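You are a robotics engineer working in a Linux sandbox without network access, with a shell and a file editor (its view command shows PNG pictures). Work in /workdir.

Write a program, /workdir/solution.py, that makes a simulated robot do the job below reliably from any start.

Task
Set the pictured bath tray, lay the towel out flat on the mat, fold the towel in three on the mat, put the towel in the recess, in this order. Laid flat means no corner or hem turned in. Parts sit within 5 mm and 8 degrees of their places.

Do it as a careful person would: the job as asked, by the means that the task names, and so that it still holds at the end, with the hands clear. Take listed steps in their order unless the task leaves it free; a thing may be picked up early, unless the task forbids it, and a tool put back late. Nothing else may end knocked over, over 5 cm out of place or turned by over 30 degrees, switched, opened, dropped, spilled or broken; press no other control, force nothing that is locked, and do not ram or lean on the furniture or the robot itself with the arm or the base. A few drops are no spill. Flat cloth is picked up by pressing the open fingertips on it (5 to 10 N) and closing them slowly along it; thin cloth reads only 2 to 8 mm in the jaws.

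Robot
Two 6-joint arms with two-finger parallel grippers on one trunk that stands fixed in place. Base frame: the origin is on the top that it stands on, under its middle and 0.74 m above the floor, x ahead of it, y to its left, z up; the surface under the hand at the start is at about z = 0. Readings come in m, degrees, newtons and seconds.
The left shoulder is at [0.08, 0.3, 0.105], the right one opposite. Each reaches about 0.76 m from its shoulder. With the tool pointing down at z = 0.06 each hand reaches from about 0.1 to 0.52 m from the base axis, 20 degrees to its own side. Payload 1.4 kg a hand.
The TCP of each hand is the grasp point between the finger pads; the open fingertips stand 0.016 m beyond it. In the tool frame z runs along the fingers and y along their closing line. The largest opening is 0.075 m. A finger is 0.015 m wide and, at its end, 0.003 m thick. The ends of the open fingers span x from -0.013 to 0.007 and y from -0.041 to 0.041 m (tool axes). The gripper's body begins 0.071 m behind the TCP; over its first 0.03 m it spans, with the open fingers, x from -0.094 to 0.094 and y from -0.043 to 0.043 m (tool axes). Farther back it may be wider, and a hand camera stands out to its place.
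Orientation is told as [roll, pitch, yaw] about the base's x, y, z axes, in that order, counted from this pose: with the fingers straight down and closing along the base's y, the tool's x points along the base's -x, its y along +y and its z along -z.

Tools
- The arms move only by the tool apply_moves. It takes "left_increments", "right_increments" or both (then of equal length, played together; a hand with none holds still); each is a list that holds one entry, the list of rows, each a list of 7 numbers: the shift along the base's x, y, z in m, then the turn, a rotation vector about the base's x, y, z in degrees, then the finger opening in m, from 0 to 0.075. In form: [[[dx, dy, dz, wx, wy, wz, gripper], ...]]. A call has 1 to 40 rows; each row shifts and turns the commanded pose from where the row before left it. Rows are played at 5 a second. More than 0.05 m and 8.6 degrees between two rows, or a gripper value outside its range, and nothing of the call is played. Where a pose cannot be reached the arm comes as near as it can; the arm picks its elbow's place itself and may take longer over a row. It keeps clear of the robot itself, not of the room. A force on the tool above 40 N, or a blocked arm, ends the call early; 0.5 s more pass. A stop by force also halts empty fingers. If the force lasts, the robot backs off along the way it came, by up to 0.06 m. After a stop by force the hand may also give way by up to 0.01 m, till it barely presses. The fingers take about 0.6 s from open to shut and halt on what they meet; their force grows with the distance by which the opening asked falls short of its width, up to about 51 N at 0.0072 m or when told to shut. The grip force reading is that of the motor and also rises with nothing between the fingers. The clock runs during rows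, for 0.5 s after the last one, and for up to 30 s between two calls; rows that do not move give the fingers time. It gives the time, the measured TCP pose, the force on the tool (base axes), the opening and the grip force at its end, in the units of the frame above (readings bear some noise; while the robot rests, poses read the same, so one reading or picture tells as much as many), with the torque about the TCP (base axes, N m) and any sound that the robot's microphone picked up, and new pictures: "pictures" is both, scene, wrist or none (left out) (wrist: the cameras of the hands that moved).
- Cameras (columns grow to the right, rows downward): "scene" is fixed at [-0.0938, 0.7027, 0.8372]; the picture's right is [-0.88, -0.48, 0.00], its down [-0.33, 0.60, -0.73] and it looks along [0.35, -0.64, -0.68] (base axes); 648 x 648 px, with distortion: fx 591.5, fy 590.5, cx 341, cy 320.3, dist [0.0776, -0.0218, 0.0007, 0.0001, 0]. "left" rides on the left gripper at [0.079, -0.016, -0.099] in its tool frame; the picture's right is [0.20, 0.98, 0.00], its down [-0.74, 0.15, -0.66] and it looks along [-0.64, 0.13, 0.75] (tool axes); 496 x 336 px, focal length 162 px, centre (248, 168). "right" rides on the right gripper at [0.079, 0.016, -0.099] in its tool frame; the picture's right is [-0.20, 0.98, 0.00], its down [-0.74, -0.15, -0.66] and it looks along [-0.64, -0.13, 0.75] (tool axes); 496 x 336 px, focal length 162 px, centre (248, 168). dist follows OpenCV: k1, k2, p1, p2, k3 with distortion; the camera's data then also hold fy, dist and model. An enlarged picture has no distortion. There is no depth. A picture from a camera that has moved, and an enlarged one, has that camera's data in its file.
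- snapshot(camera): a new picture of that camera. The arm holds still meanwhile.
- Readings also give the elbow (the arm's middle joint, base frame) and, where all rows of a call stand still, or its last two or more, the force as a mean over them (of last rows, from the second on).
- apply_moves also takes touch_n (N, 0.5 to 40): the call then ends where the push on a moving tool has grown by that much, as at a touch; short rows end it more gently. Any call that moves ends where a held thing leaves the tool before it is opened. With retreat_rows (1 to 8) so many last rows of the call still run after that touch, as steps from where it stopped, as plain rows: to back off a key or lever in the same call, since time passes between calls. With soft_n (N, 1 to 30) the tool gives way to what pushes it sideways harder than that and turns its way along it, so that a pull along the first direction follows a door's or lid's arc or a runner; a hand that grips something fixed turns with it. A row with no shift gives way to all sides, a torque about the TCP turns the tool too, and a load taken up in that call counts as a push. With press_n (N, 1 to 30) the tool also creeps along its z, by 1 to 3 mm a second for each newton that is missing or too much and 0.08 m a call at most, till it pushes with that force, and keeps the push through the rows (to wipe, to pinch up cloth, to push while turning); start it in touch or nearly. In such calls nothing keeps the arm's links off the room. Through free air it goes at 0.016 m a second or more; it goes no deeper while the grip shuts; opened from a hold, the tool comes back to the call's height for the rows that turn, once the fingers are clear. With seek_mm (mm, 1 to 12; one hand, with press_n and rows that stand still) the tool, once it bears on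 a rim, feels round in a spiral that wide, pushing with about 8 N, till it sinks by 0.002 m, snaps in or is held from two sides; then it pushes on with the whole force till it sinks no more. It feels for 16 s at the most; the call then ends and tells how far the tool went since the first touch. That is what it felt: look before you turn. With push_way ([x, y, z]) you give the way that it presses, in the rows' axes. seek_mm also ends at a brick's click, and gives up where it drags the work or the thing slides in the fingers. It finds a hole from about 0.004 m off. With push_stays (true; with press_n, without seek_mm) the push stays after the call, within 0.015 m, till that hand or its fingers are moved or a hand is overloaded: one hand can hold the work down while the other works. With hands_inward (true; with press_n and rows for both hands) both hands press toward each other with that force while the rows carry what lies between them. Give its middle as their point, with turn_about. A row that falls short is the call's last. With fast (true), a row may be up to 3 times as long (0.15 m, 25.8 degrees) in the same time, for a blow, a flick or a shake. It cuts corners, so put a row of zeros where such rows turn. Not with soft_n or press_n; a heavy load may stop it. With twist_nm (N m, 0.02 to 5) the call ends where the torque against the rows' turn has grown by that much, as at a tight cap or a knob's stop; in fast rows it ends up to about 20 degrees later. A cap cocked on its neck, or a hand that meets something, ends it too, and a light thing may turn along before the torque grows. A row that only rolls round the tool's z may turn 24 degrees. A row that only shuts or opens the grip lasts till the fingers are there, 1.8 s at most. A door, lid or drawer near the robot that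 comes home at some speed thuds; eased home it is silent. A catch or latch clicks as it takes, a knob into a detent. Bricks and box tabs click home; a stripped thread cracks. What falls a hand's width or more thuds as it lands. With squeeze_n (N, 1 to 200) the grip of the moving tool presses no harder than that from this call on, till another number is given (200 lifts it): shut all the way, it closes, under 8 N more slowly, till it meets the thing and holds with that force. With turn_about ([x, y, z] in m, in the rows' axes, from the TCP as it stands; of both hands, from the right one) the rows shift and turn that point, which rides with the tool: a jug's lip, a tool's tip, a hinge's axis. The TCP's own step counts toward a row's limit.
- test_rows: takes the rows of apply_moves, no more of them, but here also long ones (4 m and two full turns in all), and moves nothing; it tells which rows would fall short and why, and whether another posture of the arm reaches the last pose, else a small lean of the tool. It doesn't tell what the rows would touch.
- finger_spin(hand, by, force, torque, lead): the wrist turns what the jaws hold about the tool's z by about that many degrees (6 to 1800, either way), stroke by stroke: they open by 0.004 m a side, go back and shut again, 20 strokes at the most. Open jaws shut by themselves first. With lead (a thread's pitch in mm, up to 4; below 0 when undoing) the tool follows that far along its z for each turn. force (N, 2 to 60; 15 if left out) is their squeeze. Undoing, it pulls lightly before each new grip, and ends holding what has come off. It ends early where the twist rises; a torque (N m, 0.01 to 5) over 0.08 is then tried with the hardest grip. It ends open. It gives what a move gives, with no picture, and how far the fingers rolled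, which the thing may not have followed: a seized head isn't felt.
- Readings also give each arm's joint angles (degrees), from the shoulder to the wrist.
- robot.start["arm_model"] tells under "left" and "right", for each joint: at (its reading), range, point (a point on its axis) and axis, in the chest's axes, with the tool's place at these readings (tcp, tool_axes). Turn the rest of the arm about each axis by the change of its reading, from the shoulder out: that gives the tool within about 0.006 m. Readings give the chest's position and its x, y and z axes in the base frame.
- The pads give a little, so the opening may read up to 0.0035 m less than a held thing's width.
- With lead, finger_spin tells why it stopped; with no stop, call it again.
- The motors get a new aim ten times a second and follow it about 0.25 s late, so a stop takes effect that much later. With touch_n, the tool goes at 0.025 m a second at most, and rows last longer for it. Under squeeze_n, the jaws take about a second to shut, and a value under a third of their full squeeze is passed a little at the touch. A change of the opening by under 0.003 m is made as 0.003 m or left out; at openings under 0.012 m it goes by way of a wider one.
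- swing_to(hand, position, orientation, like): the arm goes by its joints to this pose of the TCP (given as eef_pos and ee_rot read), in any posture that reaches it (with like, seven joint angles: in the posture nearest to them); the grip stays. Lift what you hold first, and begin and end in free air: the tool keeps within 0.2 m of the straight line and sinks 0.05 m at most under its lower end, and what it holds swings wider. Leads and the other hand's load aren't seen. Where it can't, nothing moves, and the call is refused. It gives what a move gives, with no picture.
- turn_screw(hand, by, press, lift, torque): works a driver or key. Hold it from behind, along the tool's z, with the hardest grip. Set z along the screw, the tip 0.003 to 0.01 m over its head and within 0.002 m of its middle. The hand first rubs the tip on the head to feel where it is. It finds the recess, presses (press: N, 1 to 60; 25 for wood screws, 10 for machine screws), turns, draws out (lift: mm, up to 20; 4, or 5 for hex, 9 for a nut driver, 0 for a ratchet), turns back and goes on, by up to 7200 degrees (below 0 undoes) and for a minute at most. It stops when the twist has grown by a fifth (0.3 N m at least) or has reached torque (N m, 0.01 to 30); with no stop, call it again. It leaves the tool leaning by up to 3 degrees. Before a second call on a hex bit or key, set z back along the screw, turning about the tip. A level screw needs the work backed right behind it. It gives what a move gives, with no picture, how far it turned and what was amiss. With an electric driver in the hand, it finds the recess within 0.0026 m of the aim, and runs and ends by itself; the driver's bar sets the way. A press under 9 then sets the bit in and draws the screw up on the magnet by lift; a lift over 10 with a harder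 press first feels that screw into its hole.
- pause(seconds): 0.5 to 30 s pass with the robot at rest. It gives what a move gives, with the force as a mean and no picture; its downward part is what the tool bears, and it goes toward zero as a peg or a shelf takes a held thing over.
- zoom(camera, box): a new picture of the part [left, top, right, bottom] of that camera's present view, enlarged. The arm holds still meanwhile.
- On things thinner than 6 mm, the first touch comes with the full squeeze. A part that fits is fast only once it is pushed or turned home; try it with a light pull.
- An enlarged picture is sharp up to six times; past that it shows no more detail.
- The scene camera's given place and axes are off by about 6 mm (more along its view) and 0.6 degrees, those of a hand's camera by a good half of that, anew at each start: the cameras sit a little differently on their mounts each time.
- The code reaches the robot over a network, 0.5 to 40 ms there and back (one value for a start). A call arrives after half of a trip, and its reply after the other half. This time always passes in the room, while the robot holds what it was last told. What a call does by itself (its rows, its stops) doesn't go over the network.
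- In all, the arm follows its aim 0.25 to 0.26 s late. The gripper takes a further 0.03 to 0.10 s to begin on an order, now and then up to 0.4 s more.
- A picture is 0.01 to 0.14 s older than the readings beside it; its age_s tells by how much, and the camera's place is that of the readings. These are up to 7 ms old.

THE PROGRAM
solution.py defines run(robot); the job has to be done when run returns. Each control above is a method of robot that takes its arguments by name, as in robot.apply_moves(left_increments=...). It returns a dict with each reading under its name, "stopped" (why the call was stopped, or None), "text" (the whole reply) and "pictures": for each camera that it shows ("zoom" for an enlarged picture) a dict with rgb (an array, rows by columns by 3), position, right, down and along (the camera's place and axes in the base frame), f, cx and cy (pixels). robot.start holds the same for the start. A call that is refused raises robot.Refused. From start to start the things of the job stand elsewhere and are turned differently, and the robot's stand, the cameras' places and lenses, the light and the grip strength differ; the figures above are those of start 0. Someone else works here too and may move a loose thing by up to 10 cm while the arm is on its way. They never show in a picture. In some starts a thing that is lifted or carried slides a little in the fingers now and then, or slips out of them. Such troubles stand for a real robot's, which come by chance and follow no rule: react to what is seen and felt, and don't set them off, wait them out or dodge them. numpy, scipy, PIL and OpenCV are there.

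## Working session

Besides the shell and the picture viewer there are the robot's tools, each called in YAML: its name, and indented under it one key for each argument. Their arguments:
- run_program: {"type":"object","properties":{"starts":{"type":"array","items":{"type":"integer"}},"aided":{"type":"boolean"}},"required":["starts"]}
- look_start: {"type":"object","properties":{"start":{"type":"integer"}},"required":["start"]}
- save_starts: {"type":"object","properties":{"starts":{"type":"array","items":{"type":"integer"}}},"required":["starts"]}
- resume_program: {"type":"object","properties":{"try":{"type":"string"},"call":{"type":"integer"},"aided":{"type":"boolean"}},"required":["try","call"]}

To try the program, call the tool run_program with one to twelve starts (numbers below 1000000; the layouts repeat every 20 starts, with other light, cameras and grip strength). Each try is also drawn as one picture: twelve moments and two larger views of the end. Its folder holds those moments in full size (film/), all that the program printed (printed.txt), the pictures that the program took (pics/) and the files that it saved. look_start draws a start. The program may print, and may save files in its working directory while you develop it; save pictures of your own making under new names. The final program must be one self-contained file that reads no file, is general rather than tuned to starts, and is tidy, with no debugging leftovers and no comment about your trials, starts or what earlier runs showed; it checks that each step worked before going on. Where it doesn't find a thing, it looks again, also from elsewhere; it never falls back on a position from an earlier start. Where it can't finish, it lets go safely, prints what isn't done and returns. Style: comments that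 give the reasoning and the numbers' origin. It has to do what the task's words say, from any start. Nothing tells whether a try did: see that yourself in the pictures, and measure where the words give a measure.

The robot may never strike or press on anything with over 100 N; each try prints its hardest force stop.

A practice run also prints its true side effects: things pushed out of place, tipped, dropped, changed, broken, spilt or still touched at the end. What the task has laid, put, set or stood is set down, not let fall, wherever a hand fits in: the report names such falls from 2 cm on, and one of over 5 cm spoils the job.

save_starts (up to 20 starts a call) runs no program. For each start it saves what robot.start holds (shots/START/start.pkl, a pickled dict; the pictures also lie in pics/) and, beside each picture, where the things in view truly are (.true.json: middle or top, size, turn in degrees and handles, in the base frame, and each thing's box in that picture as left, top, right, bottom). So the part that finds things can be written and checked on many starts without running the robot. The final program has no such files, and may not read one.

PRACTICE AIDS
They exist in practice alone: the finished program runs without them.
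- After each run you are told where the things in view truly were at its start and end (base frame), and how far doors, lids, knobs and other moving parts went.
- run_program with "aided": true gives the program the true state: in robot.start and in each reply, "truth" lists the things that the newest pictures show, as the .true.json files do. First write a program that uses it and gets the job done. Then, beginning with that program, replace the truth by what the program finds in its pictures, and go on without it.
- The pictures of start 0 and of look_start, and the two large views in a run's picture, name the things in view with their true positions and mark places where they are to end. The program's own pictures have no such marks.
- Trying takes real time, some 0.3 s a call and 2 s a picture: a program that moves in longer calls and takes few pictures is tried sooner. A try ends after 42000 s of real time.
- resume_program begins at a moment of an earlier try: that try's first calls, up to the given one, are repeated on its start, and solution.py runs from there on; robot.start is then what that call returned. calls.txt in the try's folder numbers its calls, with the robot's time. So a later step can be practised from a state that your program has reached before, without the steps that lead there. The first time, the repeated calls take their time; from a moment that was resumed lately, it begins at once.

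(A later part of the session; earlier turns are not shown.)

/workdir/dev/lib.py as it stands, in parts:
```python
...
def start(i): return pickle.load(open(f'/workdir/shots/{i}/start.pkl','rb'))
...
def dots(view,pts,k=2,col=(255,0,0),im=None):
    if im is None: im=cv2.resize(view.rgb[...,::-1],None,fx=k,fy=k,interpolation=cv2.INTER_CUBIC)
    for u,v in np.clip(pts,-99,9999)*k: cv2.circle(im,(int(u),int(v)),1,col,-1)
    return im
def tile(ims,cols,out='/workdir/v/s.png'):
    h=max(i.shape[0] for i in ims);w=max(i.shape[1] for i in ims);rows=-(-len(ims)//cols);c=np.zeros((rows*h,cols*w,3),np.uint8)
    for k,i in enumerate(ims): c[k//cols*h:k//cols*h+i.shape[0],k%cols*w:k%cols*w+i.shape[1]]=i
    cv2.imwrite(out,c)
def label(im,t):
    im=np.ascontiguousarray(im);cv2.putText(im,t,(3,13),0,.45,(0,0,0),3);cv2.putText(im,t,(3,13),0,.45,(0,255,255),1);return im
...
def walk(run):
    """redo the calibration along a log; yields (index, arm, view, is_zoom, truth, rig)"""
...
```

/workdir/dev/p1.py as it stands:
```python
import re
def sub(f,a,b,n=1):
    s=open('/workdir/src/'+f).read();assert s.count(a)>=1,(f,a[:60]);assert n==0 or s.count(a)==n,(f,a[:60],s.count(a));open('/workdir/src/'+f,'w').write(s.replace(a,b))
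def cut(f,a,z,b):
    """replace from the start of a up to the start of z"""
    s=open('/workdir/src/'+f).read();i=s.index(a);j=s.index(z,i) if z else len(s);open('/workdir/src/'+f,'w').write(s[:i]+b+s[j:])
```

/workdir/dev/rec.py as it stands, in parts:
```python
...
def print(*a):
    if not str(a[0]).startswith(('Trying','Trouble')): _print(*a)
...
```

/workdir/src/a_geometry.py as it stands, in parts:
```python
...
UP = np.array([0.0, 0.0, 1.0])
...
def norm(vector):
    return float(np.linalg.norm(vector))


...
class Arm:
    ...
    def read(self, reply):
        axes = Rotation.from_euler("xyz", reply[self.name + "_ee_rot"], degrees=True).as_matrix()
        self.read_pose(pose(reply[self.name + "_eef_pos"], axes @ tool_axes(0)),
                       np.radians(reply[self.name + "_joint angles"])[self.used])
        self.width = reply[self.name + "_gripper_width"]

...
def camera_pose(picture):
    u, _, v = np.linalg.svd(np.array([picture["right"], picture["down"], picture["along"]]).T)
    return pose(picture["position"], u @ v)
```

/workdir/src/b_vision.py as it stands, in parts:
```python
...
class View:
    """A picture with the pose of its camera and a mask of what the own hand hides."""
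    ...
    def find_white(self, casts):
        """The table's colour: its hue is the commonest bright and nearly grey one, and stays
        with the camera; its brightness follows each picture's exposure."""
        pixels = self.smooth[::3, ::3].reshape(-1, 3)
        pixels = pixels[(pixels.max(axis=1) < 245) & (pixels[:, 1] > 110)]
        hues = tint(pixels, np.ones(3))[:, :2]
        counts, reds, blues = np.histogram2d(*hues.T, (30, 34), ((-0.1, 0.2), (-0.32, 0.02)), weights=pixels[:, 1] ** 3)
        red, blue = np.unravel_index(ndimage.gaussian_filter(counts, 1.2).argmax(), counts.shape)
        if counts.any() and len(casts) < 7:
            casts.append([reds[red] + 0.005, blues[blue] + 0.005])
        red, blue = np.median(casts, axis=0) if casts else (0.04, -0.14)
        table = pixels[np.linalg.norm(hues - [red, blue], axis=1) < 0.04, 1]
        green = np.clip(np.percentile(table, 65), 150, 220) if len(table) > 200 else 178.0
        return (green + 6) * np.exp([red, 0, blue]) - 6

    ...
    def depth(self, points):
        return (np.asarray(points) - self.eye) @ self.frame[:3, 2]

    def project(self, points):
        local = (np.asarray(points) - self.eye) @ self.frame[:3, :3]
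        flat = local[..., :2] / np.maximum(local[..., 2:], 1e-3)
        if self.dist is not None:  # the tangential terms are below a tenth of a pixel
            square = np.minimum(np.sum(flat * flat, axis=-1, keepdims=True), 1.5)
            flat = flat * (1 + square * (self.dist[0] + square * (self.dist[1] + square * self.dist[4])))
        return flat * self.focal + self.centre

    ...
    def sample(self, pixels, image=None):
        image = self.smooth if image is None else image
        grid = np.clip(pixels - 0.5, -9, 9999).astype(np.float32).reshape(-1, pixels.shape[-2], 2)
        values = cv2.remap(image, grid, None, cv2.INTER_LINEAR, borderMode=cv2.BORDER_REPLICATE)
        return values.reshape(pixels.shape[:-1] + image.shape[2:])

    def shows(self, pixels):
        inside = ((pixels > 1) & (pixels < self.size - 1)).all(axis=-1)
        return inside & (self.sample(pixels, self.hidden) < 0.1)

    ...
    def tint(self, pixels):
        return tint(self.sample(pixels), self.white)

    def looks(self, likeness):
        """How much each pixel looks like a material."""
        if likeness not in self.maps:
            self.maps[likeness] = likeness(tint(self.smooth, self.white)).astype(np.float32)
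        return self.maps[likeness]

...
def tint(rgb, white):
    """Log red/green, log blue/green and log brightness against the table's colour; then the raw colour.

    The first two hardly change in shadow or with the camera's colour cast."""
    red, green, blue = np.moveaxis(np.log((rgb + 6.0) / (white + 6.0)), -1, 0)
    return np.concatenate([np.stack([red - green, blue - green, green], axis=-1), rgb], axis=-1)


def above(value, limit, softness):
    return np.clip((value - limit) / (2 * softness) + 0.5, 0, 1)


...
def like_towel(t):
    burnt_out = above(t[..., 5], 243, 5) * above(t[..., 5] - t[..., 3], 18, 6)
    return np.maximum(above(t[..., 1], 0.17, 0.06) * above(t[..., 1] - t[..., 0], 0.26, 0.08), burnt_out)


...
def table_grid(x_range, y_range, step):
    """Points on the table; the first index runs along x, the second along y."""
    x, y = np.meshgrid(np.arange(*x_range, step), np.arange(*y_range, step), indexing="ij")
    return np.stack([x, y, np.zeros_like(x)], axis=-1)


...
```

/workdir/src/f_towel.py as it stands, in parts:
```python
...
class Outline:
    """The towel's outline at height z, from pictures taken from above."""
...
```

```bash
cd /workdir; sed -n 260,520p src/b_vision.py
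```

```text
    before, peak, after = slope[rows, best - 1], slope[rows, best], slope[rows, best + 1]
    offsets = steps[best] + 0.25 * (before - after) / np.minimum(before - 2 * peak + after, -1e-6)
    return np.where(score[rows, best] > 0.5, offsets, np.nan)


def slopes_of(function, x):
    value = function(x)
    return value, np.stack([(function(x + 1e-6 * e) - value) / 1e-6 for e in np.eye(len(x))], axis=-1)


def fit_edges(model, prior, start=None, doubt=1.0):
    """Fit unknowns x (mean zero, covariance `prior`) so that a model's edges lie on the pictures'.

    model(x) yields (view, pixels_of, normals, kinds, pixels per metre) for each picture.
    The search narrows round by round from `doubt` times the prior's spread. Returns x, its
    covariance and the number of samples in view and of those that found their edge."""
    x = np.zeros(len(prior)) if start is None else start.copy()
    pull, covariance, count, found = np.linalg.inv(prior), prior, 0, 0
    for share in (1.0, 0.6, 0.3, 0.1, 0.0):
        parts, count = [], 0
        for view, pixels_of, normals, kinds, scale in model(x):
            pixels, slopes = slopes_of(pixels_of, x)
            keep = view.shows(pixels) if len(pixels) else np.zeros(0, bool)
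            if not keep.any():
                continue
            slopes = np.einsum("ni,nij->nj", normals, slopes)[keep]
            # Edges are good to a quarter of a pixel and the models to a quarter of a millimetre.
            noise = np.hypot(0.25, 0.00025 * scale[keep])
            spread = doubt * share * np.sqrt(np.einsum("ni,ij,nj->n", slopes, prior, slopes))
            reach = np.minimum(2.5 * spread + 1 + 3.5 * noise, 30)
            offsets = find_edges(view, pixels[keep], normals[keep], kinds[keep], reach)
            good = np.isfinite(offsets)
            parts.append(np.column_stack([offsets, noise, reach, slopes])[good])
            count += keep.sum()
        data = np.vstack(parts) if parts else np.zeros((0, 3 + len(x)))
        offsets, noise, reach, slopes = data[:, 0], data[:, 1], data[:, 2], data[:, 3:]
        step = np.zeros(len(x))
        for tolerance in (1.0, 0.5, 0.3, 0.2, 0.15, 0.15):
            misses = offsets - slopes @ step
            # Neighbouring samples err together, so each counts as a ninth of a measurement.
            weights = 1 / (1 + (misses / np.maximum(noise, tolerance * reach)) ** 2) / (3 * noise) ** 2
            covariance = np.linalg.inv(pull + slopes.T @ (weights[:, None] * slopes))
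            step = covariance @ (slopes.T @ (weights * offsets) - pull @ x)
        x = x + step
        found = int(np.sum(abs(offsets - slopes @ step) < 2.5 * noise))
    return x, covariance, int(count), found


def outward(view, points, tangents):
    """Outward picture normals of an outline that runs anticlockwise seen from above."""
    along = view.project(points + 1e-4 * tangents) - view.project(points)
    along /= np.linalg.norm(along, axis=1, keepdims=True) + 1e-12
    return along[:, ::-1] * [-1, 1]


# ---------------------------------------------------------------- tray and mat

# The tray in its own frame: x along its length toward the mouthwash hole, y toward the recess.
# Outer sizes are the product's; the hollows were measured in enlarged pictures.
TRAY_HALF = np.array([0.175, 0.125])
TRAY_TOP = 0.024
ROW_Y = -0.072
HOLE_X = {"mouthwash": 0.1357, "lotion": 0.0743, "bath oil": 0.012, "tub": -0.0582}
POCKET_X, POCKET_HALF = -0.135, np.array([0.027, 0.0382])
RECESS_Y, RECESS_HALF, RECESS_FLOOR = 0.049, np.array([0.1667, 0.0677]), 0.006
WALL_X = 0.41  # the wall behind the tray
# The corners of the instruction card, which leans back behind the tray's far end.
CARD = np.vstack([box_corners((0.18, 0.29), (-0.16, 0.23), (0,)), box_corners((0.287,), (-0.16, 0.23), (0.275,))])
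MAT_HALF = 0.185


def rectangle(centre, half, z, step, trim):
    """Points and tangents along a rectangle, anticlockwise, leaving out its rounded corners."""
    corners = np.asarray(centre) + np.asarray(half) * [[-1, -1], [1, -1], [1, 1], [-1, 1]]
    rows = []
    for a, b in zip(corners, np.roll(corners, -1, axis=0)):
        way = unit(b - a)
        rows += [[*(a + s * way), z, *way, 0] for s in np.arange(trim, norm(b - a) - trim, step)]
    return np.array(rows)


def circle(centre, radius, z, count):
    turn = np.linspace(0, 2 * math.pi, count, endpoint=False)
    cos, sin = np.cos(turn), np.sin(turn)
    return np.column_stack([centre[0] + radius * cos, centre[1] + radius * sin, z + 0 * cos, -sin, cos, 0 * cos])


# The hollows have a 2 mm chamfer; its lower edge is the one that shows.
TRAY_RIM = rectangle((0, 0), TRAY_HALF, TRAY_TOP - 0.0004, 0.006, 0.008)
TRAY_HOLLOWS = np.vstack(
    [rectangle((0, RECESS_Y), RECESS_HALF, TRAY_TOP - 0.002, 0.006, 0.008),
     rectangle((POCKET_X, ROW_Y), POCKET_HALF, TRAY_TOP - 0.002, 0.004, 0.004)]
    + [circle((x, ROW_Y), 0.0216 if name == "tub" else 0.0163, TRAY_TOP - 0.002, 20)
       for name, x in HOLE_X.items()])
MAT_RIM = rectangle((0, 0), (MAT_HALF, MAT_HALF), 0.0, 0.006, 0.016)


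def inside_rectangle(points, place, half):
    """Distance inside (positive) a rectangle at place = (x, y, yaw)."""
    local = apply(inverse(flat_pose(*place)), points)
    return np.min(half - abs(local[..., :2]), axis=-1)


def card_clearance(points, tray):
    """Rough distance to the instruction card."""
    x, y, z = np.moveaxis(apply(inverse(tray), points), -1, 0)
    gaps = np.stack([0.93 * (0.18 + 0.39 * z - x), abs(y - 0.035) - 0.195, z - 0.275], axis=-1)
    return solid_distance(gaps)


class Survey:
    """A Kalman filter over both arms' errors and the places of tray and mat.

    Every hand picture that shows some of their edges improves it, and gets its own exact pose."""

    # What the arm model leaves unexplained in one picture, and how far the tray may creep.
    PICTURE_NOISE = np.r_[[0.0009] * 3, [0.17 * DEG] * 3, 0.0002, 0.0002, 0.03 * DEG, [1e-5] * 3]

    def __init__(self, arms, tray, mat):
        self.arms = arms
        self.places = np.r_[tray, mat]
        # The scene camera's 6 mm and 0.6 degrees make about 2 cm on the table.
        sigma = np.r_[Arm.ERROR_SIGMA, Arm.ERROR_SIGMA, [0.02, 0.02, 3 * DEG] * 2]
        self.covariance = np.diag(sigma ** 2)

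    @property
    def tray(self):
        return flat_pose(*self.places[:3])

    @property
    def mat(self):
        return flat_pose(*self.places[3:])

    def locate(self, view, arm, q):
        """The camera's pose as fitted to tray and mat, and whether the fit is sound."""
        frame, seen = self.update(view, arm, q, self.covariance, 0.35)
        if frame is None and seen > 100:  # the tray may have been moved; only a very good fit proves that
            loose = self.covariance.copy()
            loose[-6:-3, -6:-3] += np.diag([0.03, 0.03, 8 * DEG]) ** 2
            frame, _ = self.update(view, arm, q, loose, 0.6)
            note('tray loose', seen, frame is not None, self.places[:3])
        return view.frame if frame is None else frame, frame is not None

    def update(self, view, arm, q, known, least_share):
        """One step of the filter from the covariance `known`, unless too few of the edges are found.

        Returns the camera's pose or None, and the number of edge samples in view."""
        count = len(Arm.ERROR_SIGMA)
        slopes = np.zeros((12, len(known)))
        first = self.arms.index(arm) * count
        slopes[:6, first:first + count] = arm.camera_slopes(q)
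        slopes[6:, -6:] = np.eye(6)
        prior = slopes @ known @ slopes.T + np.diag(self.PICTURE_NOISE ** 2)
        vague = np.sqrt(np.diag(prior)[[0, 1, 2, 6, 7, 9, 10]].max()) > 0.03 or self.spread(view, prior) > 5
        start = self.fit_areas(view, prior) if vague else None
        doubt = min(1.0, 3 / max(self.spread(view, prior), 1e-6)) if vague else 1.0
        x, covariance, seen, found = fit_edges(lambda x: [self.edges(view, x)], prior, start, doubt)
        pull = np.linalg.inv(prior)
        # 45 is far out for a chi-square of 12 degrees of freedom.
        if found < least_share * max(seen, 70) or x @ pull @ x > 45:
            return None, seen
        gain = known @ slopes.T @ pull
        change = gain @ x
        self.covariance = known - gain @ (prior - covariance) @ gain.T
        for k, each in enumerate(self.arms):
            each.error = each.error + change[k * count:(k + 1) * count]
        # Hand back the pose as measured against the tray's filtered place.
        fitted = flat_pose(*(self.places[:3] + x[6:9]))
        self.places = self.places + change[-6:]
        return self.tray @ inverse(fitted) @ nudged(view.frame, x[:6]), seen

    def spread(self, view, prior):
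        """How far off the expected edges may be, in pixels of a whole picture."""
        _, pixels_of, normals, _, _ = self.edges(view, np.zeros(12))
        pixels, slopes = slopes_of(pixels_of, np.zeros(12))
        keep = view.shows(pixels) if len(pixels) else []
        slopes = np.einsum("ni,nij->nj", normals, slopes)[keep]
        if not len(slopes):
            return 0.0
        spreads = np.sqrt(np.einsum("ni,ij,nj->n", slopes, prior, slopes))
        return float(np.percentile(spreads, 80)) * min(1.0, 170 / view.focal[0])

    def edges(self, view, x):
        seen = view.at(nudged(view.frame, x[:6]))
        tray, mat = flat_pose(*(self.places[:3] + x[6:9])), flat_pose(*(self.places[3:] + x[9:]))
        samples = np.vstack([TRAY_RIM, TRAY_HOLLOWS, MAT_RIM])
        on_mat = (np.arange(len(samples)) >= len(samples) - len(MAT_RIM))[:, None]
        points = np.where(on_mat, apply(mat, samples[:, :3]), apply(tray, samples[:, :3]))
        tangents = np.where(on_mat, samples[:, 3:] @ mat[:3, :3].T, samples[:, 3:] @ tray[:3, :3].T)
        sight = seen.eye - points
        facing = np.sum(np.cross(tangents, UP) * sight, axis=1) > 0
        kinds = np.where(on_mat[:, 0], mat_ends, hollow_ends)
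        kinds[:len(TRAY_RIM)] = np.where(facing[:len(TRAY_RIM)], wood_darkens, wood_ends)
        # The tray hides the mat's rim behind it, and the card stands on a part of it.
        grazing = points + sight * (TRAY_TOP + 0.003) / np.maximum(sight[:, 2:], 1e-3)
        covered = inside_rectangle(grazing, self.places[:3] + x[6:9], TRAY_HALF) > -0.002
        covered |= card_clearance(points, tray) < 0.004
        keep = (seen.depth(points) > 0.02) & ~(on_mat[:, 0] & covered)
        local, on_mat = samples[keep, :3], on_mat[keep]

        def pixels_of(x):
            placed = np.where(on_mat, apply(flat_pose(*(self.places[3:] + x[9:])), local),
                              apply(flat_pose(*(self.places[:3] + x[6:9])), local))
            return view.at(nudged(view.frame, x[:6])).project(placed)

        normals = outward(seen, points[keep], tangents[keep])
        return view, pixels_of, normals, kinds[keep], view.focal[0] / seen.depth(points[keep])

    def fit_areas(self, view, prior):
        """A first fit, from afar: lay the tray on the wooden pixels and the mat on the green ones."""
        pixels = np.stack(np.meshgrid(*[np.arange(3.0, n, 6) for n in view.size]), axis=-1).reshape(-1, 2)
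        colours = view.tint(pixels)
        ground = view.on_plane(pixels, 0.0)
        keep = view.telling(pixels) & (like_towel(colours) < 0.5)
        keep &= np.linalg.norm(ground - view.eye, axis=1) < 0.8
        pixels, colours = pixels[keep], colours[keep]
        labels = np.r_[like_wood(colours), like_mat(colours)]
        x, pull = np.zeros(12), np.linalg.inv(prior)

        def depths(x):
            seen = view.at(nudged(view.frame, x[:6]))
            tray = [inside_rectangle(seen.on_plane(pixels, z), self.places[:3] + x[6:9], TRAY_HALF)
                    for z in (0.0, TRAY_TOP)]
            mat = inside_rectangle(seen.on_plane(pixels, 0.0), self.places[3:] + x[9:], MAT_HALF)
            return np.r_[np.maximum(*tray), np.where(tray[1] > 0, np.minimum(mat, -tray[1]), mat)]

        for blur in (0.015, 0.015, 0.012, 0.01, 0.008, 0.006, 0.005, 0.004, 0.003, 0.003):
            depth, slopes = slopes_of(depths, x)
            share = 0.5 + 0.5 * np.tanh(depth / blur / 2)
            slopes = slopes * (share * (1 - share) / blur)[:, None]
            x = x + np.linalg.solve(pull + slopes.T @ slopes, slopes.T @ (labels - share) - pull @ x)
        return x


def find_rectangle(views, likeness, half, z):
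    """(x, y, yaw) of the rectangle of this colour within reach, or None; hidden parts do no harm."""
    step = 0.005
    grid = table_grid((0.0, 0.7), (-0.75, 0.75), step)
    votes, voters = 0.0, 1e-6
    for view in views:
        pixels = view.project(grid + z * UP)
        voting = view.telling(pixels) & (view.depth(grid) > 0.02)
        votes, voters = votes + voting * likeness(view.tint(pixels)), voters + voting
    mask = np.minimum(2 * votes / voters, 1).astype(np.float32)
    reach = step * math.ceil((norm(half) + 0.04) / step)
    patch = table_grid((-reach, reach + step / 2), (-reach, reach + step / 2), step)
    best = (0.4 * 4 * half[0] * half[1] / step ** 2, None)  # at least 40 % of it must show
    for yaw in np.radians(np.arange(-90, 90, 3) if half[0] != half[1] else np.arange(-45, 45, 3)):
        depth = inside_rectangle(patch, (0, 0, yaw), half)
        kernel = np.where(depth > 0, 1.0, -1.0 * (depth > -0.03)).astype(np.float32)
        score = cv2.filter2D(mask, -1, kernel, borderType=cv2.BORDER_CONSTANT)
        cell = np.unravel_index(score.argmax(), score.shape)
        if score[cell] > best[0]:
            best = (score[cell], np.r_[grid[cell][:2], yaw])
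    return best[1]
```

```bash
cd /workdir/dev; python3 t57.py 013 17 | fold -w 220; cat t54.py; cat > t61.py <<'E'
from lib import *
exec(open('/workdir/dev/rec.py').read().split('def layout')[0].split('class Rec')[0]);note=lambda *a:None
run=sys.argv[1];ks=[int(k) for k in sys.argv[2:]];ims=[];last=None
for k,arm,v,z,truth,rig in walk(run):
    if k in ks:
        o=Outline([[last,v]],rig.survey.mat,.004)
        im=dots(v,v.project(o.points+.004*UP),1,(0,0,255));ims.append(label(im,f'{k} {o.size}'))
        ims.append(cv2.cvtColor((v.looks(like_towel)*255).astype(np.uint8),cv2.COLOR_GRAY2BGR))
    last=v
    if k>max(ks):break
tile(ims,2)
E
grep -n "TOWEL" ../runs/013_start17/notes.txt | cut -c1-150 | head -12
```

```text
## 17: !a move was stopped in row 4 (right hand): ! TRAY DONE@275 looseF looseF <235: 0.26/0.25 155x212 b29 @444,440,21> !fingers have no hold on towel! <256: 0.26/0.25 156x207 b28 @445,438,7> <283: 0.42/0.42 207x236 b31
 @496,74,38> LAY-1(s282F h145 r172) <318: 0.48/0.42 162x537 b26 @216,140,3> LAY1(s233T h175 r172) <346: 0.75/0.72 245x336 b16 @424,96,-16> LAY-1(s237F h145 r172) <373: 1.03/0.98 313x305 b3 @333,58,-3> TOW1 <395: 0.99/0.9
6 302x300 b3 @375,64,-5> TOW-1 <416: 1.04/1.0 322x301 b4 @341,69,0> FLAT@620 FOLD1 w[nan nan] w[nan 061] <448: 0.86/0.68 274x648 b11 @223,234,9> !a fold did not come out straight! <457: 0.82/0.68 271x576 b11 @234,199,8> 
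LAY1(s236F h175 r172) <489: 0.76/0.74 281x302 b7 @422,95,-23> LAY-1(s206F h145 r148) <518: 0.76/0.72 301x299 b4 @329,65,-4> LAY1(s236F h145 r172) !a pose on way is out of reach! <550: 0.39/0.39 187x489 b10 @233,12,3> <57
2: 1.65/0.75 357x786 b6 @206,502,18> !towel is no longer where it was! <586: 1.26/0.75 337x821 b3 @233,474,13> <610: 0.74/0.72 277x326 b17 @430,96,-11> LAY-1(s213F h145 r172) <638: 0.98/0.93 291x400 b4 @297,110,-1> LAY1(
s236T h175 r172) <663: 1.03/0.98 301x306 b5 @372,70,-1> FLAT@1055 FOLD1 w[223 184] w[194 178] <689: 0.91/0.87 289x307 b4 @322,67,2> !a fold did not come out straight! <692: 0.92/0.87 292x312 b3 @323,70,3> TOW1
from t52 import *
import lib
for d in D:
    rig,s,V=scene(d);out=[]
    for mode in (0,1):
        if mode: rig.room.note_strangers(V,s.spots(wide=True))
        things=dict(rig.room.things);frames={n:t.frame for n,t in s.parts.items()};s.placed=[];row=[];t0=time.time()
        for th in s.parts.values():
            p=s.seat(th);r=s.plan_picking(th,p);row.append('  -' if r is None else '%.1f'%r.cost)
            th.frame=p.frame;s.placed.append(th.name)
        for n,t in s.parts.items(): t.frame=frames[n]
        out.append(' '.join(row)+' %2.0fs'%(time.time()-t0))
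    print(d['run'].ljust(12),' | '.join(out),flush=True)
89:[235 312s] TOWEL True 3 True 0.263 size [0.155 0.212] fill 0.698 blunt 0.0288 short 0.113 at [0.444 0.44 ] 21 | open 0.25 top 0.088 (510,519,3) (51
94:[256 346s] TOWEL False 3 True 0.258 size [0.156 0.207] fill 0.696 blunt 0.0279 short 0.114 at [0.445 0.438] 7 | open 0.25 top 0.088 (511,518,3) (51
100:[283 392s] TOWEL True 3 False 0.419 size [0.207 0.236] fill 0.744 blunt 0.0307 short 0.137 at [0.496 0.074] 38 | open 0.42 top 0.048 (525,204,11) 
111:[318 450s] TOWEL True 3 True 0.484 size [0.162 0.537] fill 0.486 blunt 0.0259 short 0.035 at [0.216 0.14 ] 3 | open 0.42 top 0.035 (147,246,29) (1
121:[346 499s] TOWEL True 2 True 0.749 size [0.245 0.336] fill 0.792 blunt 0.016 short 0.178 at [0.424 0.096] -16 | open 0.72 top 0.029 (367,267,4) (4
132:[373 548s] TOWEL True 1 True 1.029 size [0.313 0.305] fill 0.937 blunt 0.0029 short 0.251 at [0.333 0.058] -3 | open 0.98 top 0.018 (198,205,8) (4
139:[395 585s] TOWEL True 2 True 0.989 size [0.302 0.3  ] fill 0.95 blunt 0.0034 short 0.256 at [0.375 0.064] -5 | open 0.96 top 0.017 (253,222,7) (49
146:[416 620s] TOWEL True 2 True 1.043 size [0.322 0.301] fill 0.938 blunt 0.0044 short 0.276 at [0.341 0.069] 0 | open 1.0 top 0.018 (203,217,4) (476
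157:[448 667s] TOWEL True 3 False 0.857 size [0.274 0.648] fill 0.421 blunt 0.0107 short 0.158 at [0.223 0.234] 9 | open 0.68 top 0.044 (182,240,4) (2
159:[457 676s] TOWEL True 3 False 0.817 size [0.271 0.576] fill 0.455 blunt 0.011 short 0.094 at [0.234 0.199] 8 | open 0.68 top 0.044 (182,240,4) (26
171:[489 735s] TOWEL True 2 True 0.761 size [0.281 0.302] fill 0.778 blunt 0.0066 short 0.183 at [0.422 0.095] -23 | open 0.74 top 0.03 (366,236,3) (4
182:[518 790s] TOWEL True 1 True 0.763 size [0.301 0.299] fill 0.738 blunt 0.0043 short 0.201 at [0.329 0.065] -4 | open 0.72 top 0.035 (482,186,3) (4
```

```bash
cd /workdir/dev; python3 t61.py 013_start17 318 448 572
```

```text
Traceback (most recent call last):
  File "/workdir/dev/t61.py", line 4, in <module>
    for k,arm,v,z,truth,rig in walk(run):
                               ~~~~^^^^^
  File "/workdir/dev/lib.py", line 45, in walk
    v=last[arm]=rig.look(arm)
                ~~~~~~~~^^^^^
  File "/workdir/src/c_motion.py", line 305, in look
    view.frame, view.fitted = self.survey.locate(clear, arm, arm.q)
                              ~~~~~~~~~~~~~~~~~~^^^^^^^^^^^^^^^^^^^
  File "/workdir/src/b_vision.py", line 400, in locate
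    note('tray loose', seen, frame is not None, self.places[:3])
    ^^^^
NameError: name 'note' is not defined. Did you mean: 'None'?
```

View /workdir/v/s.png

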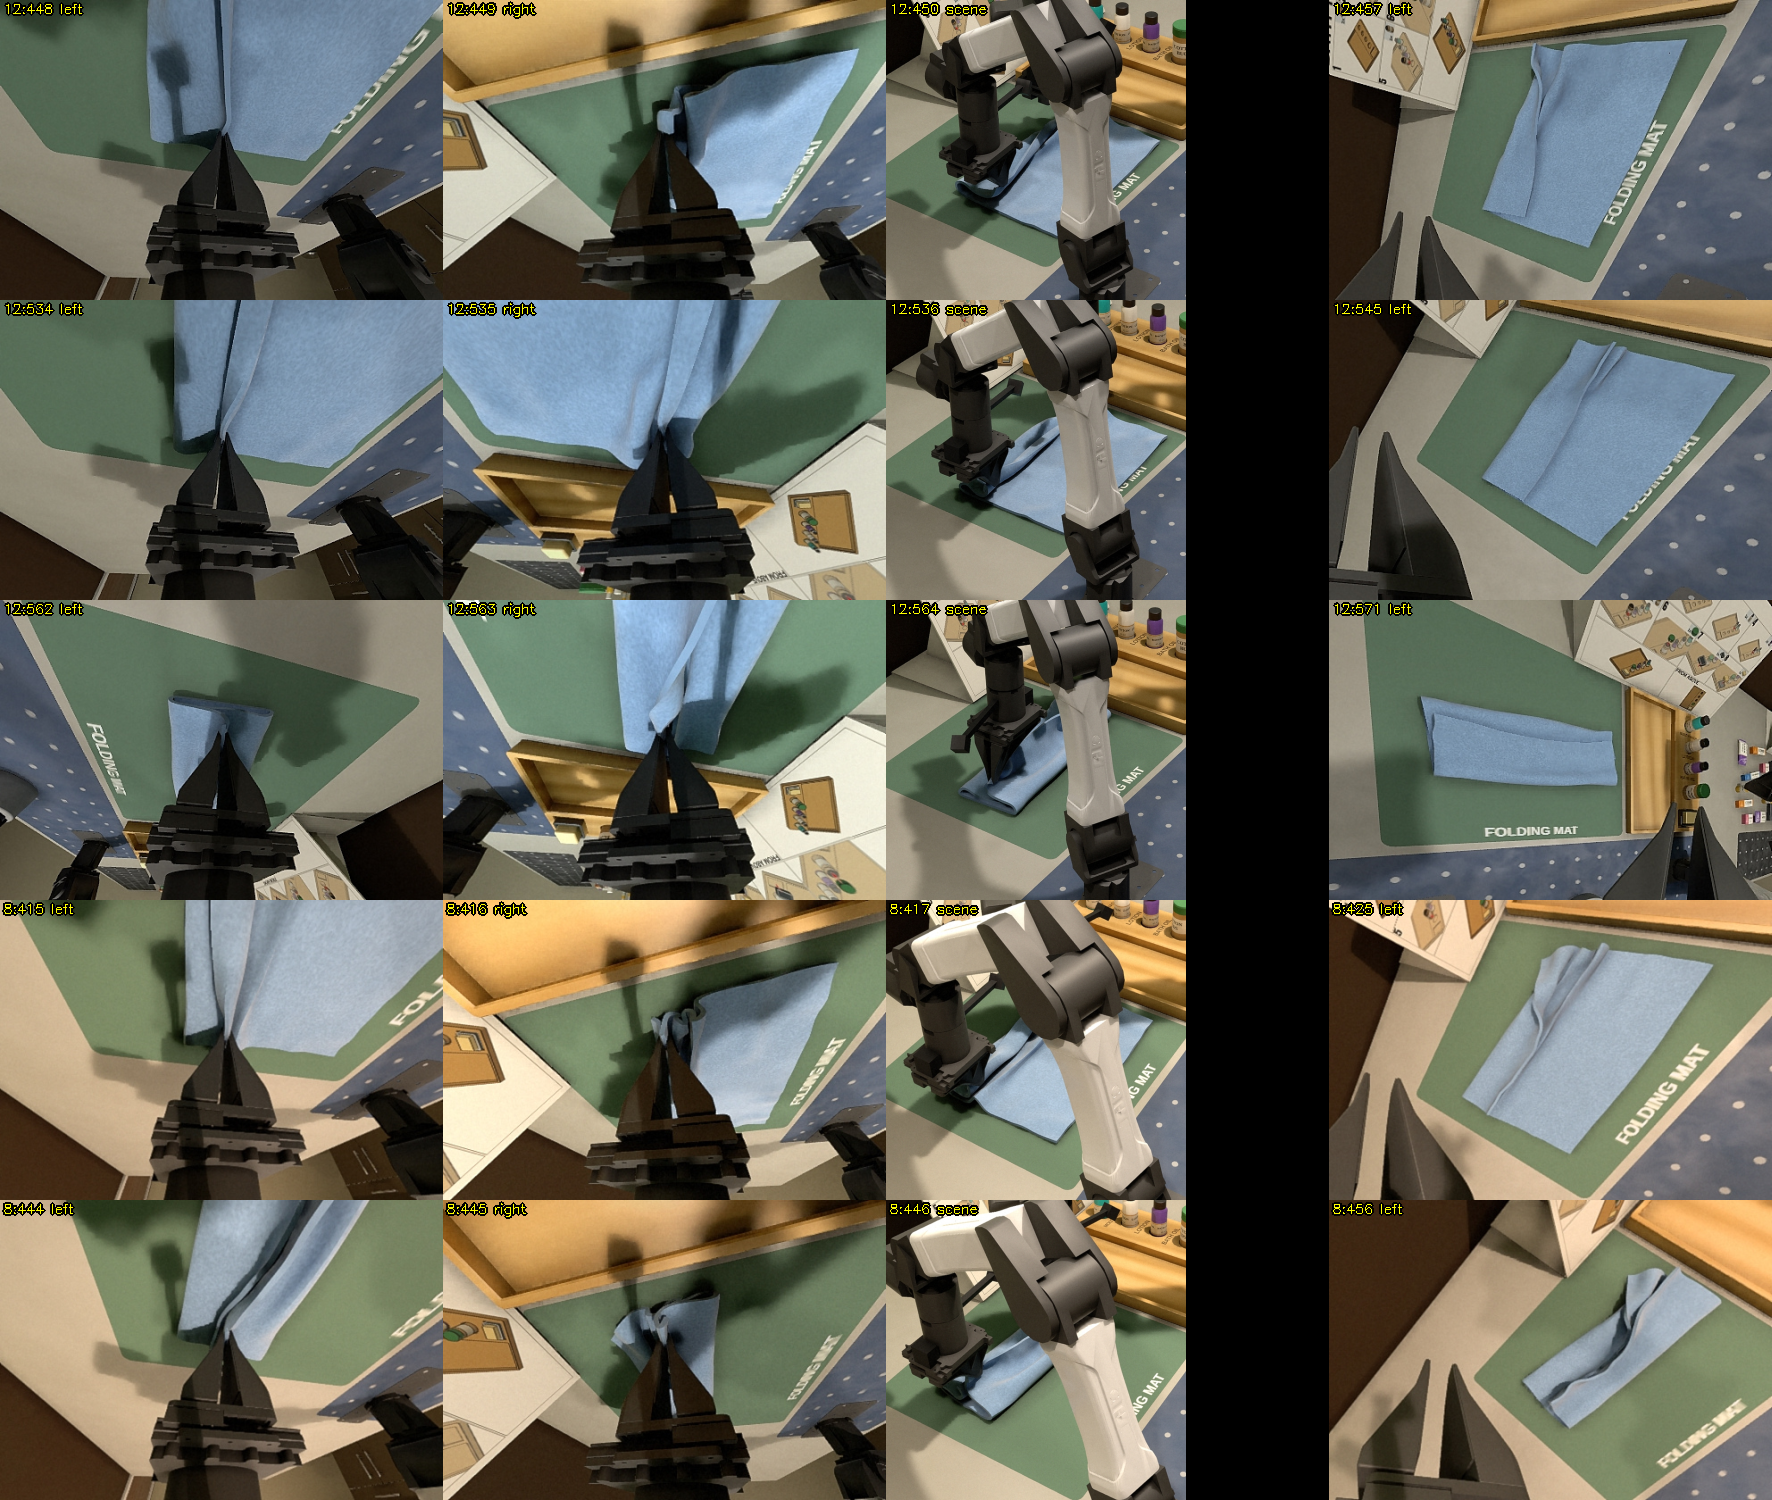

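```bash
cd /workdir/dev; echo "def note(*a): pass" >> lib.py; sed -i '2d' t61.py; python3 t61.py 013_start17 318 448 572
```

```text
(no output)
```

View /workdir/v/s.png

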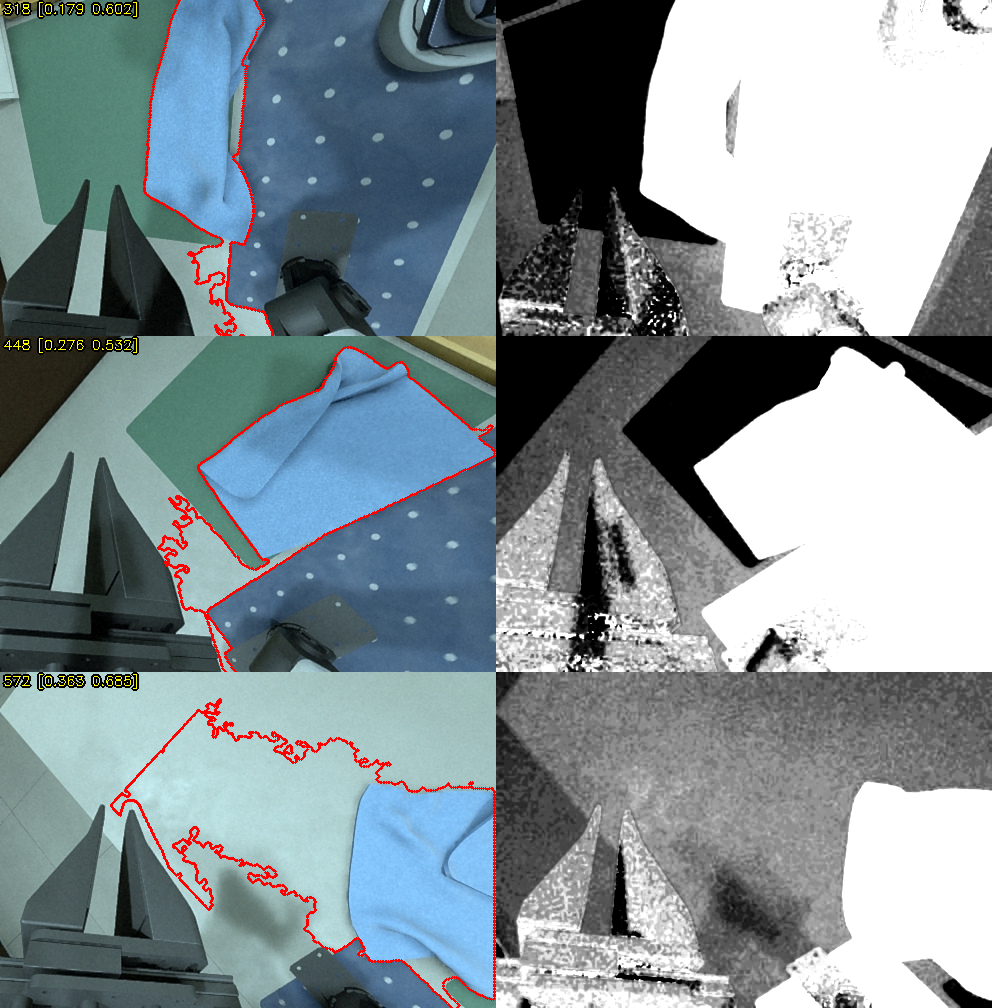

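save_starts:
  starts: [100,101,102,103,104,105,106,107,108,109,110,111,112,113,114,115,116,117,118,119]

```text
shots/100: start.pkl, pics/000_scene.true.json, pics/000_right.true.json, pics/000_left.true.json
shots/101: start.pkl, pics/000_scene.true.json, pics/000_right.true.json, pics/000_left.true.json
shots/102: start.pkl, pics/000_scene.true.json, pics/000_right.true.json, pics/000_left.true.json
shots/103: start.pkl, pics/000_scene.true.json, pics/000_right.true.json, pics/000_left.true.json
shots/104: start.pkl, pics/000_scene.true.json, pics/000_right.true.json, pics/000_left.true.json
shots/105: start.pkl, pics/000_scene.true.json, pics/000_right.true.json, pics/000_left.true.json
shots/106: start.pkl, pics/000_scene.true.json, pics/000_right.true.json, pics/000_left.true.json
shots/107: start.pkl, pics/000_scene.true.json, pics/000_right.true.json, pics/000_left.true.json
shots/108: start.pkl, pics/000_scene.true.json, pics/000_right.true.json, pics/000_left.true.json
shots/109: start.pkl, pics/000_scene.true.json, pics/000_right.true.json, pics/000_left.true.json
shots/110: start.pkl, pics/000_scene.true.json, pics/000_right.true.json, pics/000_left.true.json
shots/111: start.pkl, pics/000_scene.true.json, pics/000_right.true.json, pics/000_left.true.json
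shots/112: start.pkl, pics/000_scene.true.json, pics/000_right.true.json, pics/000_left.true.json
shots/113: start.pkl, pics/000_scene.true.json, pics/000_right.true.json, pics/000_left.true.json
shots/114: start.pkl, pics/000_scene.true.json, pics/000_right.true.json, pics/000_left.true.json
shots/115: start.pkl, pics/000_scene.true.json, pics/000_right.true.json, pics/000_left.true.json
shots/116: start.pkl, pics/000_scene.true.json, pics/000_right.true.json, pics/000_left.true.json
shots/117: start.pkl, pics/000_scene.true.json, pics/000_right.true.json, pics/000_left.true.json
shots/118: start.pkl, pics/000_scene.true.json, pics/000_right.true.json, pics/000_left.true.json
shots/119: start.pkl, pics/000_scene.true.json, pics/000_right.true.json, pics/000_left.true.json
```

save_starts:
  starts: [120,121,122,123,124,125,126,127,128,129,130,131,132,133,134,135,136,137,138,139]

```text
shots/120: start.pkl, pics/000_scene.true.json, pics/000_right.true.json, pics/000_left.true.json
shots/121: start.pkl, pics/000_scene.true.json, pics/000_right.true.json, pics/000_left.true.json
shots/122: start.pkl, pics/000_scene.true.json, pics/000_right.true.json, pics/000_left.true.json
shots/123: start.pkl, pics/000_scene.true.json, pics/000_right.true.json, pics/000_left.true.json
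shots/124: start.pkl, pics/000_scene.true.json, pics/000_right.true.json, pics/000_left.true.json
shots/125: start.pkl, pics/000_scene.true.json, pics/000_right.true.json, pics/000_left.true.json
shots/126: start.pkl, pics/000_scene.true.json, pics/000_right.true.json, pics/000_left.true.json
shots/127: start.pkl, pics/000_scene.true.json, pics/000_right.true.json, pics/000_left.true.json
shots/128: start.pkl, pics/000_scene.true.json, pics/000_right.true.json, pics/000_left.true.json
shots/129: start.pkl, pics/000_scene.true.json, pics/000_right.true.json, pics/000_left.true.json
shots/130: start.pkl, pics/000_scene.true.json, pics/000_right.true.json, pics/000_left.true.json
shots/131: start.pkl, pics/000_scene.true.json, pics/000_right.true.json, pics/000_left.true.json
shots/132: start.pkl, pics/000_scene.true.json, pics/000_right.true.json, pics/000_left.true.json
shots/133: start.pkl, pics/000_scene.true.json, pics/000_right.true.json, pics/000_left.true.json
shots/134: start.pkl, pics/000_scene.true.json, pics/000_right.true.json, pics/000_left.true.json
shots/135: start.pkl, pics/000_scene.true.json, pics/000_right.true.json, pics/000_left.true.json
shots/136: start.pkl, pics/000_scene.true.json, pics/000_right.true.json, pics/000_left.true.json
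shots/137: start.pkl, pics/000_scene.true.json, pics/000_right.true.json, pics/000_left.true.json
shots/138: start.pkl, pics/000_scene.true.json, pics/000_right.true.json, pics/000_left.true.json
shots/139: start.pkl, pics/000_scene.true.json, pics/000_right.true.json, pics/000_left.true.json
```

```bash
cd /workdir/dev; cat > t62.py <<'E'
from lib import *
ids=list(range(20))+list(range(100,140));R={c:[] for c in('left','right','scene')};ims=[]
for i in ids:
    s=start(i)
    for c in R:
        p=s['pictures'][c];v=View(p,camera_pose(p))
        # true table points: beside the mat on the left, and beyond the items
        g=table_grid((.2,.6),(.33,.7) if c!='right' else (-.75,-.4),.01).reshape(-1,3);px=v.project(g);ok=v.shows(px[None])[0]&(v.depth(g)>.03)
        col=v.sample(px[None])[0][ok];col=col[(col[:,1]>np.percentile(col[:,1],40))&(col.max(axis=1)<250)]
        h=tint(col,np.ones(3))[:,:2];m=np.median(h,axis=0)
        for _ in range(3): m=np.median(h[np.linalg.norm(h-m,axis=1)<max(.06,np.percentile(np.linalg.norm(h-m,axis=1),30))],axis=0)
        e=tint(v.white,np.ones(3))[:2]
        R[c].append([*m,*e,np.median(col[:,1]),i])
for c in R:
    a=np.array(R[c]);print(c,'mean',a[:,:2].mean(0),'sd',a[:,:2].std(0),'min',a[:,:2].min(0),'max',a[:,:2].max(0),'green',np.percentile(a[:,4],[0,10,50,90,100]))
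    bad=a[np.linalg.norm(a[:,:2]-a[:,2:4],axis=1)>.04];print(bad)
E
python3 t62.py
```

```text
left mean [ 0.047 -0.147] sd [0.041 0.035] min [-0.17  -0.217] max [ 0.14  -0.014] green [134.251 160.105 185.816 224.25  233.123]
[[ -0.17   -0.014  -0.075  -0.195 167.39   17.   ]]
right mean [ 0.046 -0.157] sd [0.032 0.033] min [-0.027 -0.217] max [ 0.138 -0.084] green [116.53  132.374 157.178 177.732 188.761]
[]
scene mean [ 0.033 -0.138] sd [0.04  0.034] min [-0.144 -0.207] max [ 0.085 -0.056] green [137.076 162.636 189.494 212.751 243.318]
[[ -0.144  -0.056  -0.055  -0.205 241.145 104.   ]]
```

```bash
cd /workdir/dev; cat > ed1.py <<'E'
from p1 import *
cut('b_vision.py','''        counts, reds, blues = np.histogram2d(''','''        table = pixels[np''','''        # A camera's cast is seldom a fifth off the usual hue; the first picture shows mostly table.
        known, reach = (np.median(casts, axis=0), 0.1) if casts else (np.array([0.04, -0.14]), 0.3)
        counts, reds, blues = np.histogram2d(*hues.T, round(200 * reach), known[:, None] + [-reach, reach],
                                             weights=pixels[:, 1] ** 3)
        red, blue = np.unravel_index(ndimage.gaussian_filter(counts, 1.2).argmax(), counts.shape)
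        if counts.any() and len(casts) < 7:
            casts.append([reds[red] + 0.005, blues[blue] + 0.005])
        red, blue = np.median(casts, axis=0) if casts else known
''')
sub('b_vision.py',"above(t[..., 5] - t[..., 3], 18, 6)","above(-t[..., 0], 0.13, 0.03)")
E
python3 ed1.py; python3 t62.py; python3 t61.py 013_start17 318 448 572; cat t52.py | head -40; grep -n "guard\|short" ../runs/013_start13/notes.txt | grep -v TOWEL | head
```

```text
left mean [ 0.047 -0.147] sd [0.041 0.035] min [-0.17  -0.217] max [ 0.14  -0.014] green [134.251 160.105 185.816 224.25  233.123]
[[  0.075  -0.165  -0.155  -0.265 214.268  16.   ]
 [  0.042  -0.14   -0.185  -0.235 229.775 111.   ]
 [  0.064  -0.147  -0.165  -0.245 226.223 115.   ]
 [  0.058  -0.157  -0.175  -0.265 230.617 132.   ]]
right mean [ 0.046 -0.157] sd [0.032 0.033] min [-0.027 -0.217] max [ 0.138 -0.084] green [116.53  132.374 157.178 177.732 188.761]
[]
scene mean [ 0.033 -0.138] sd [0.04  0.034] min [-0.144 -0.207] max [ 0.085 -0.056] green [137.076 162.636 189.494 212.751 243.318]
[]
from lib import *
D=pickle.load(open('stock.pkl','rb'))
def scene(d):
    st=Stub();st.start=start(d['start']);rig=Rig(st);rig.survey=Survey(rig.arms,d['places'][:3],d['places'][3:]);rig.room=Room(rig.survey);s=TraySetter(rig)
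    for th in s.parts.values():
        t=d['truth'][NAMES[th.name]];th.frame=d['E']@flat_pose(*t['centre'][:2],t['yaw']*DEG);rig.room.things[th.name]=th
    return rig,s,[cview(dict(view=v)) for v in d['views']]
if __name__=='__main__':
    ims=[]
    for d in D:
        rig,s,V=scene(d);rig.room.note_strangers(V,s.spots(wide=True));S=rig.room.strangers
        sh=[apply(d['E'],t['centre']) for t in d['all'] if 'shampoo' in t['name'] and t['tilt']<20][0];near=np.linalg.norm(S[:,:2]-sh[:2],axis=1)<.03
        rim=sh+ring(.0135,.0135,.0135,.039,8);print(d['run'],len(S),'tall near',(S[near,2]>.07).sum(),'tall else',(S[~near,2]>.07).sum(),'uncovered %.3f'%ball_gaps(as_balls(rim),S).min(axis=1).max())
        if len(ims)<12:
            for v in V:
                im=v.rgb[...,::-1].copy()
                for b in S:
                    if v.depth(b[:3])>.03: u=v.project(b[:3]);cv2.circle(im,(int(u[0]),int(u[1])),1,(0,0,255) if b[2]>.02 else (255,0,0),-1)
                ims.append(label(im,d['run']))
    tile(ims,3)
    print([(t['name'][:12],t['size'],np.round(t['centre'],2).tolist()) for t in D[0]['all'] if 'centre' in t and t['centre'][1]<-.58])
```

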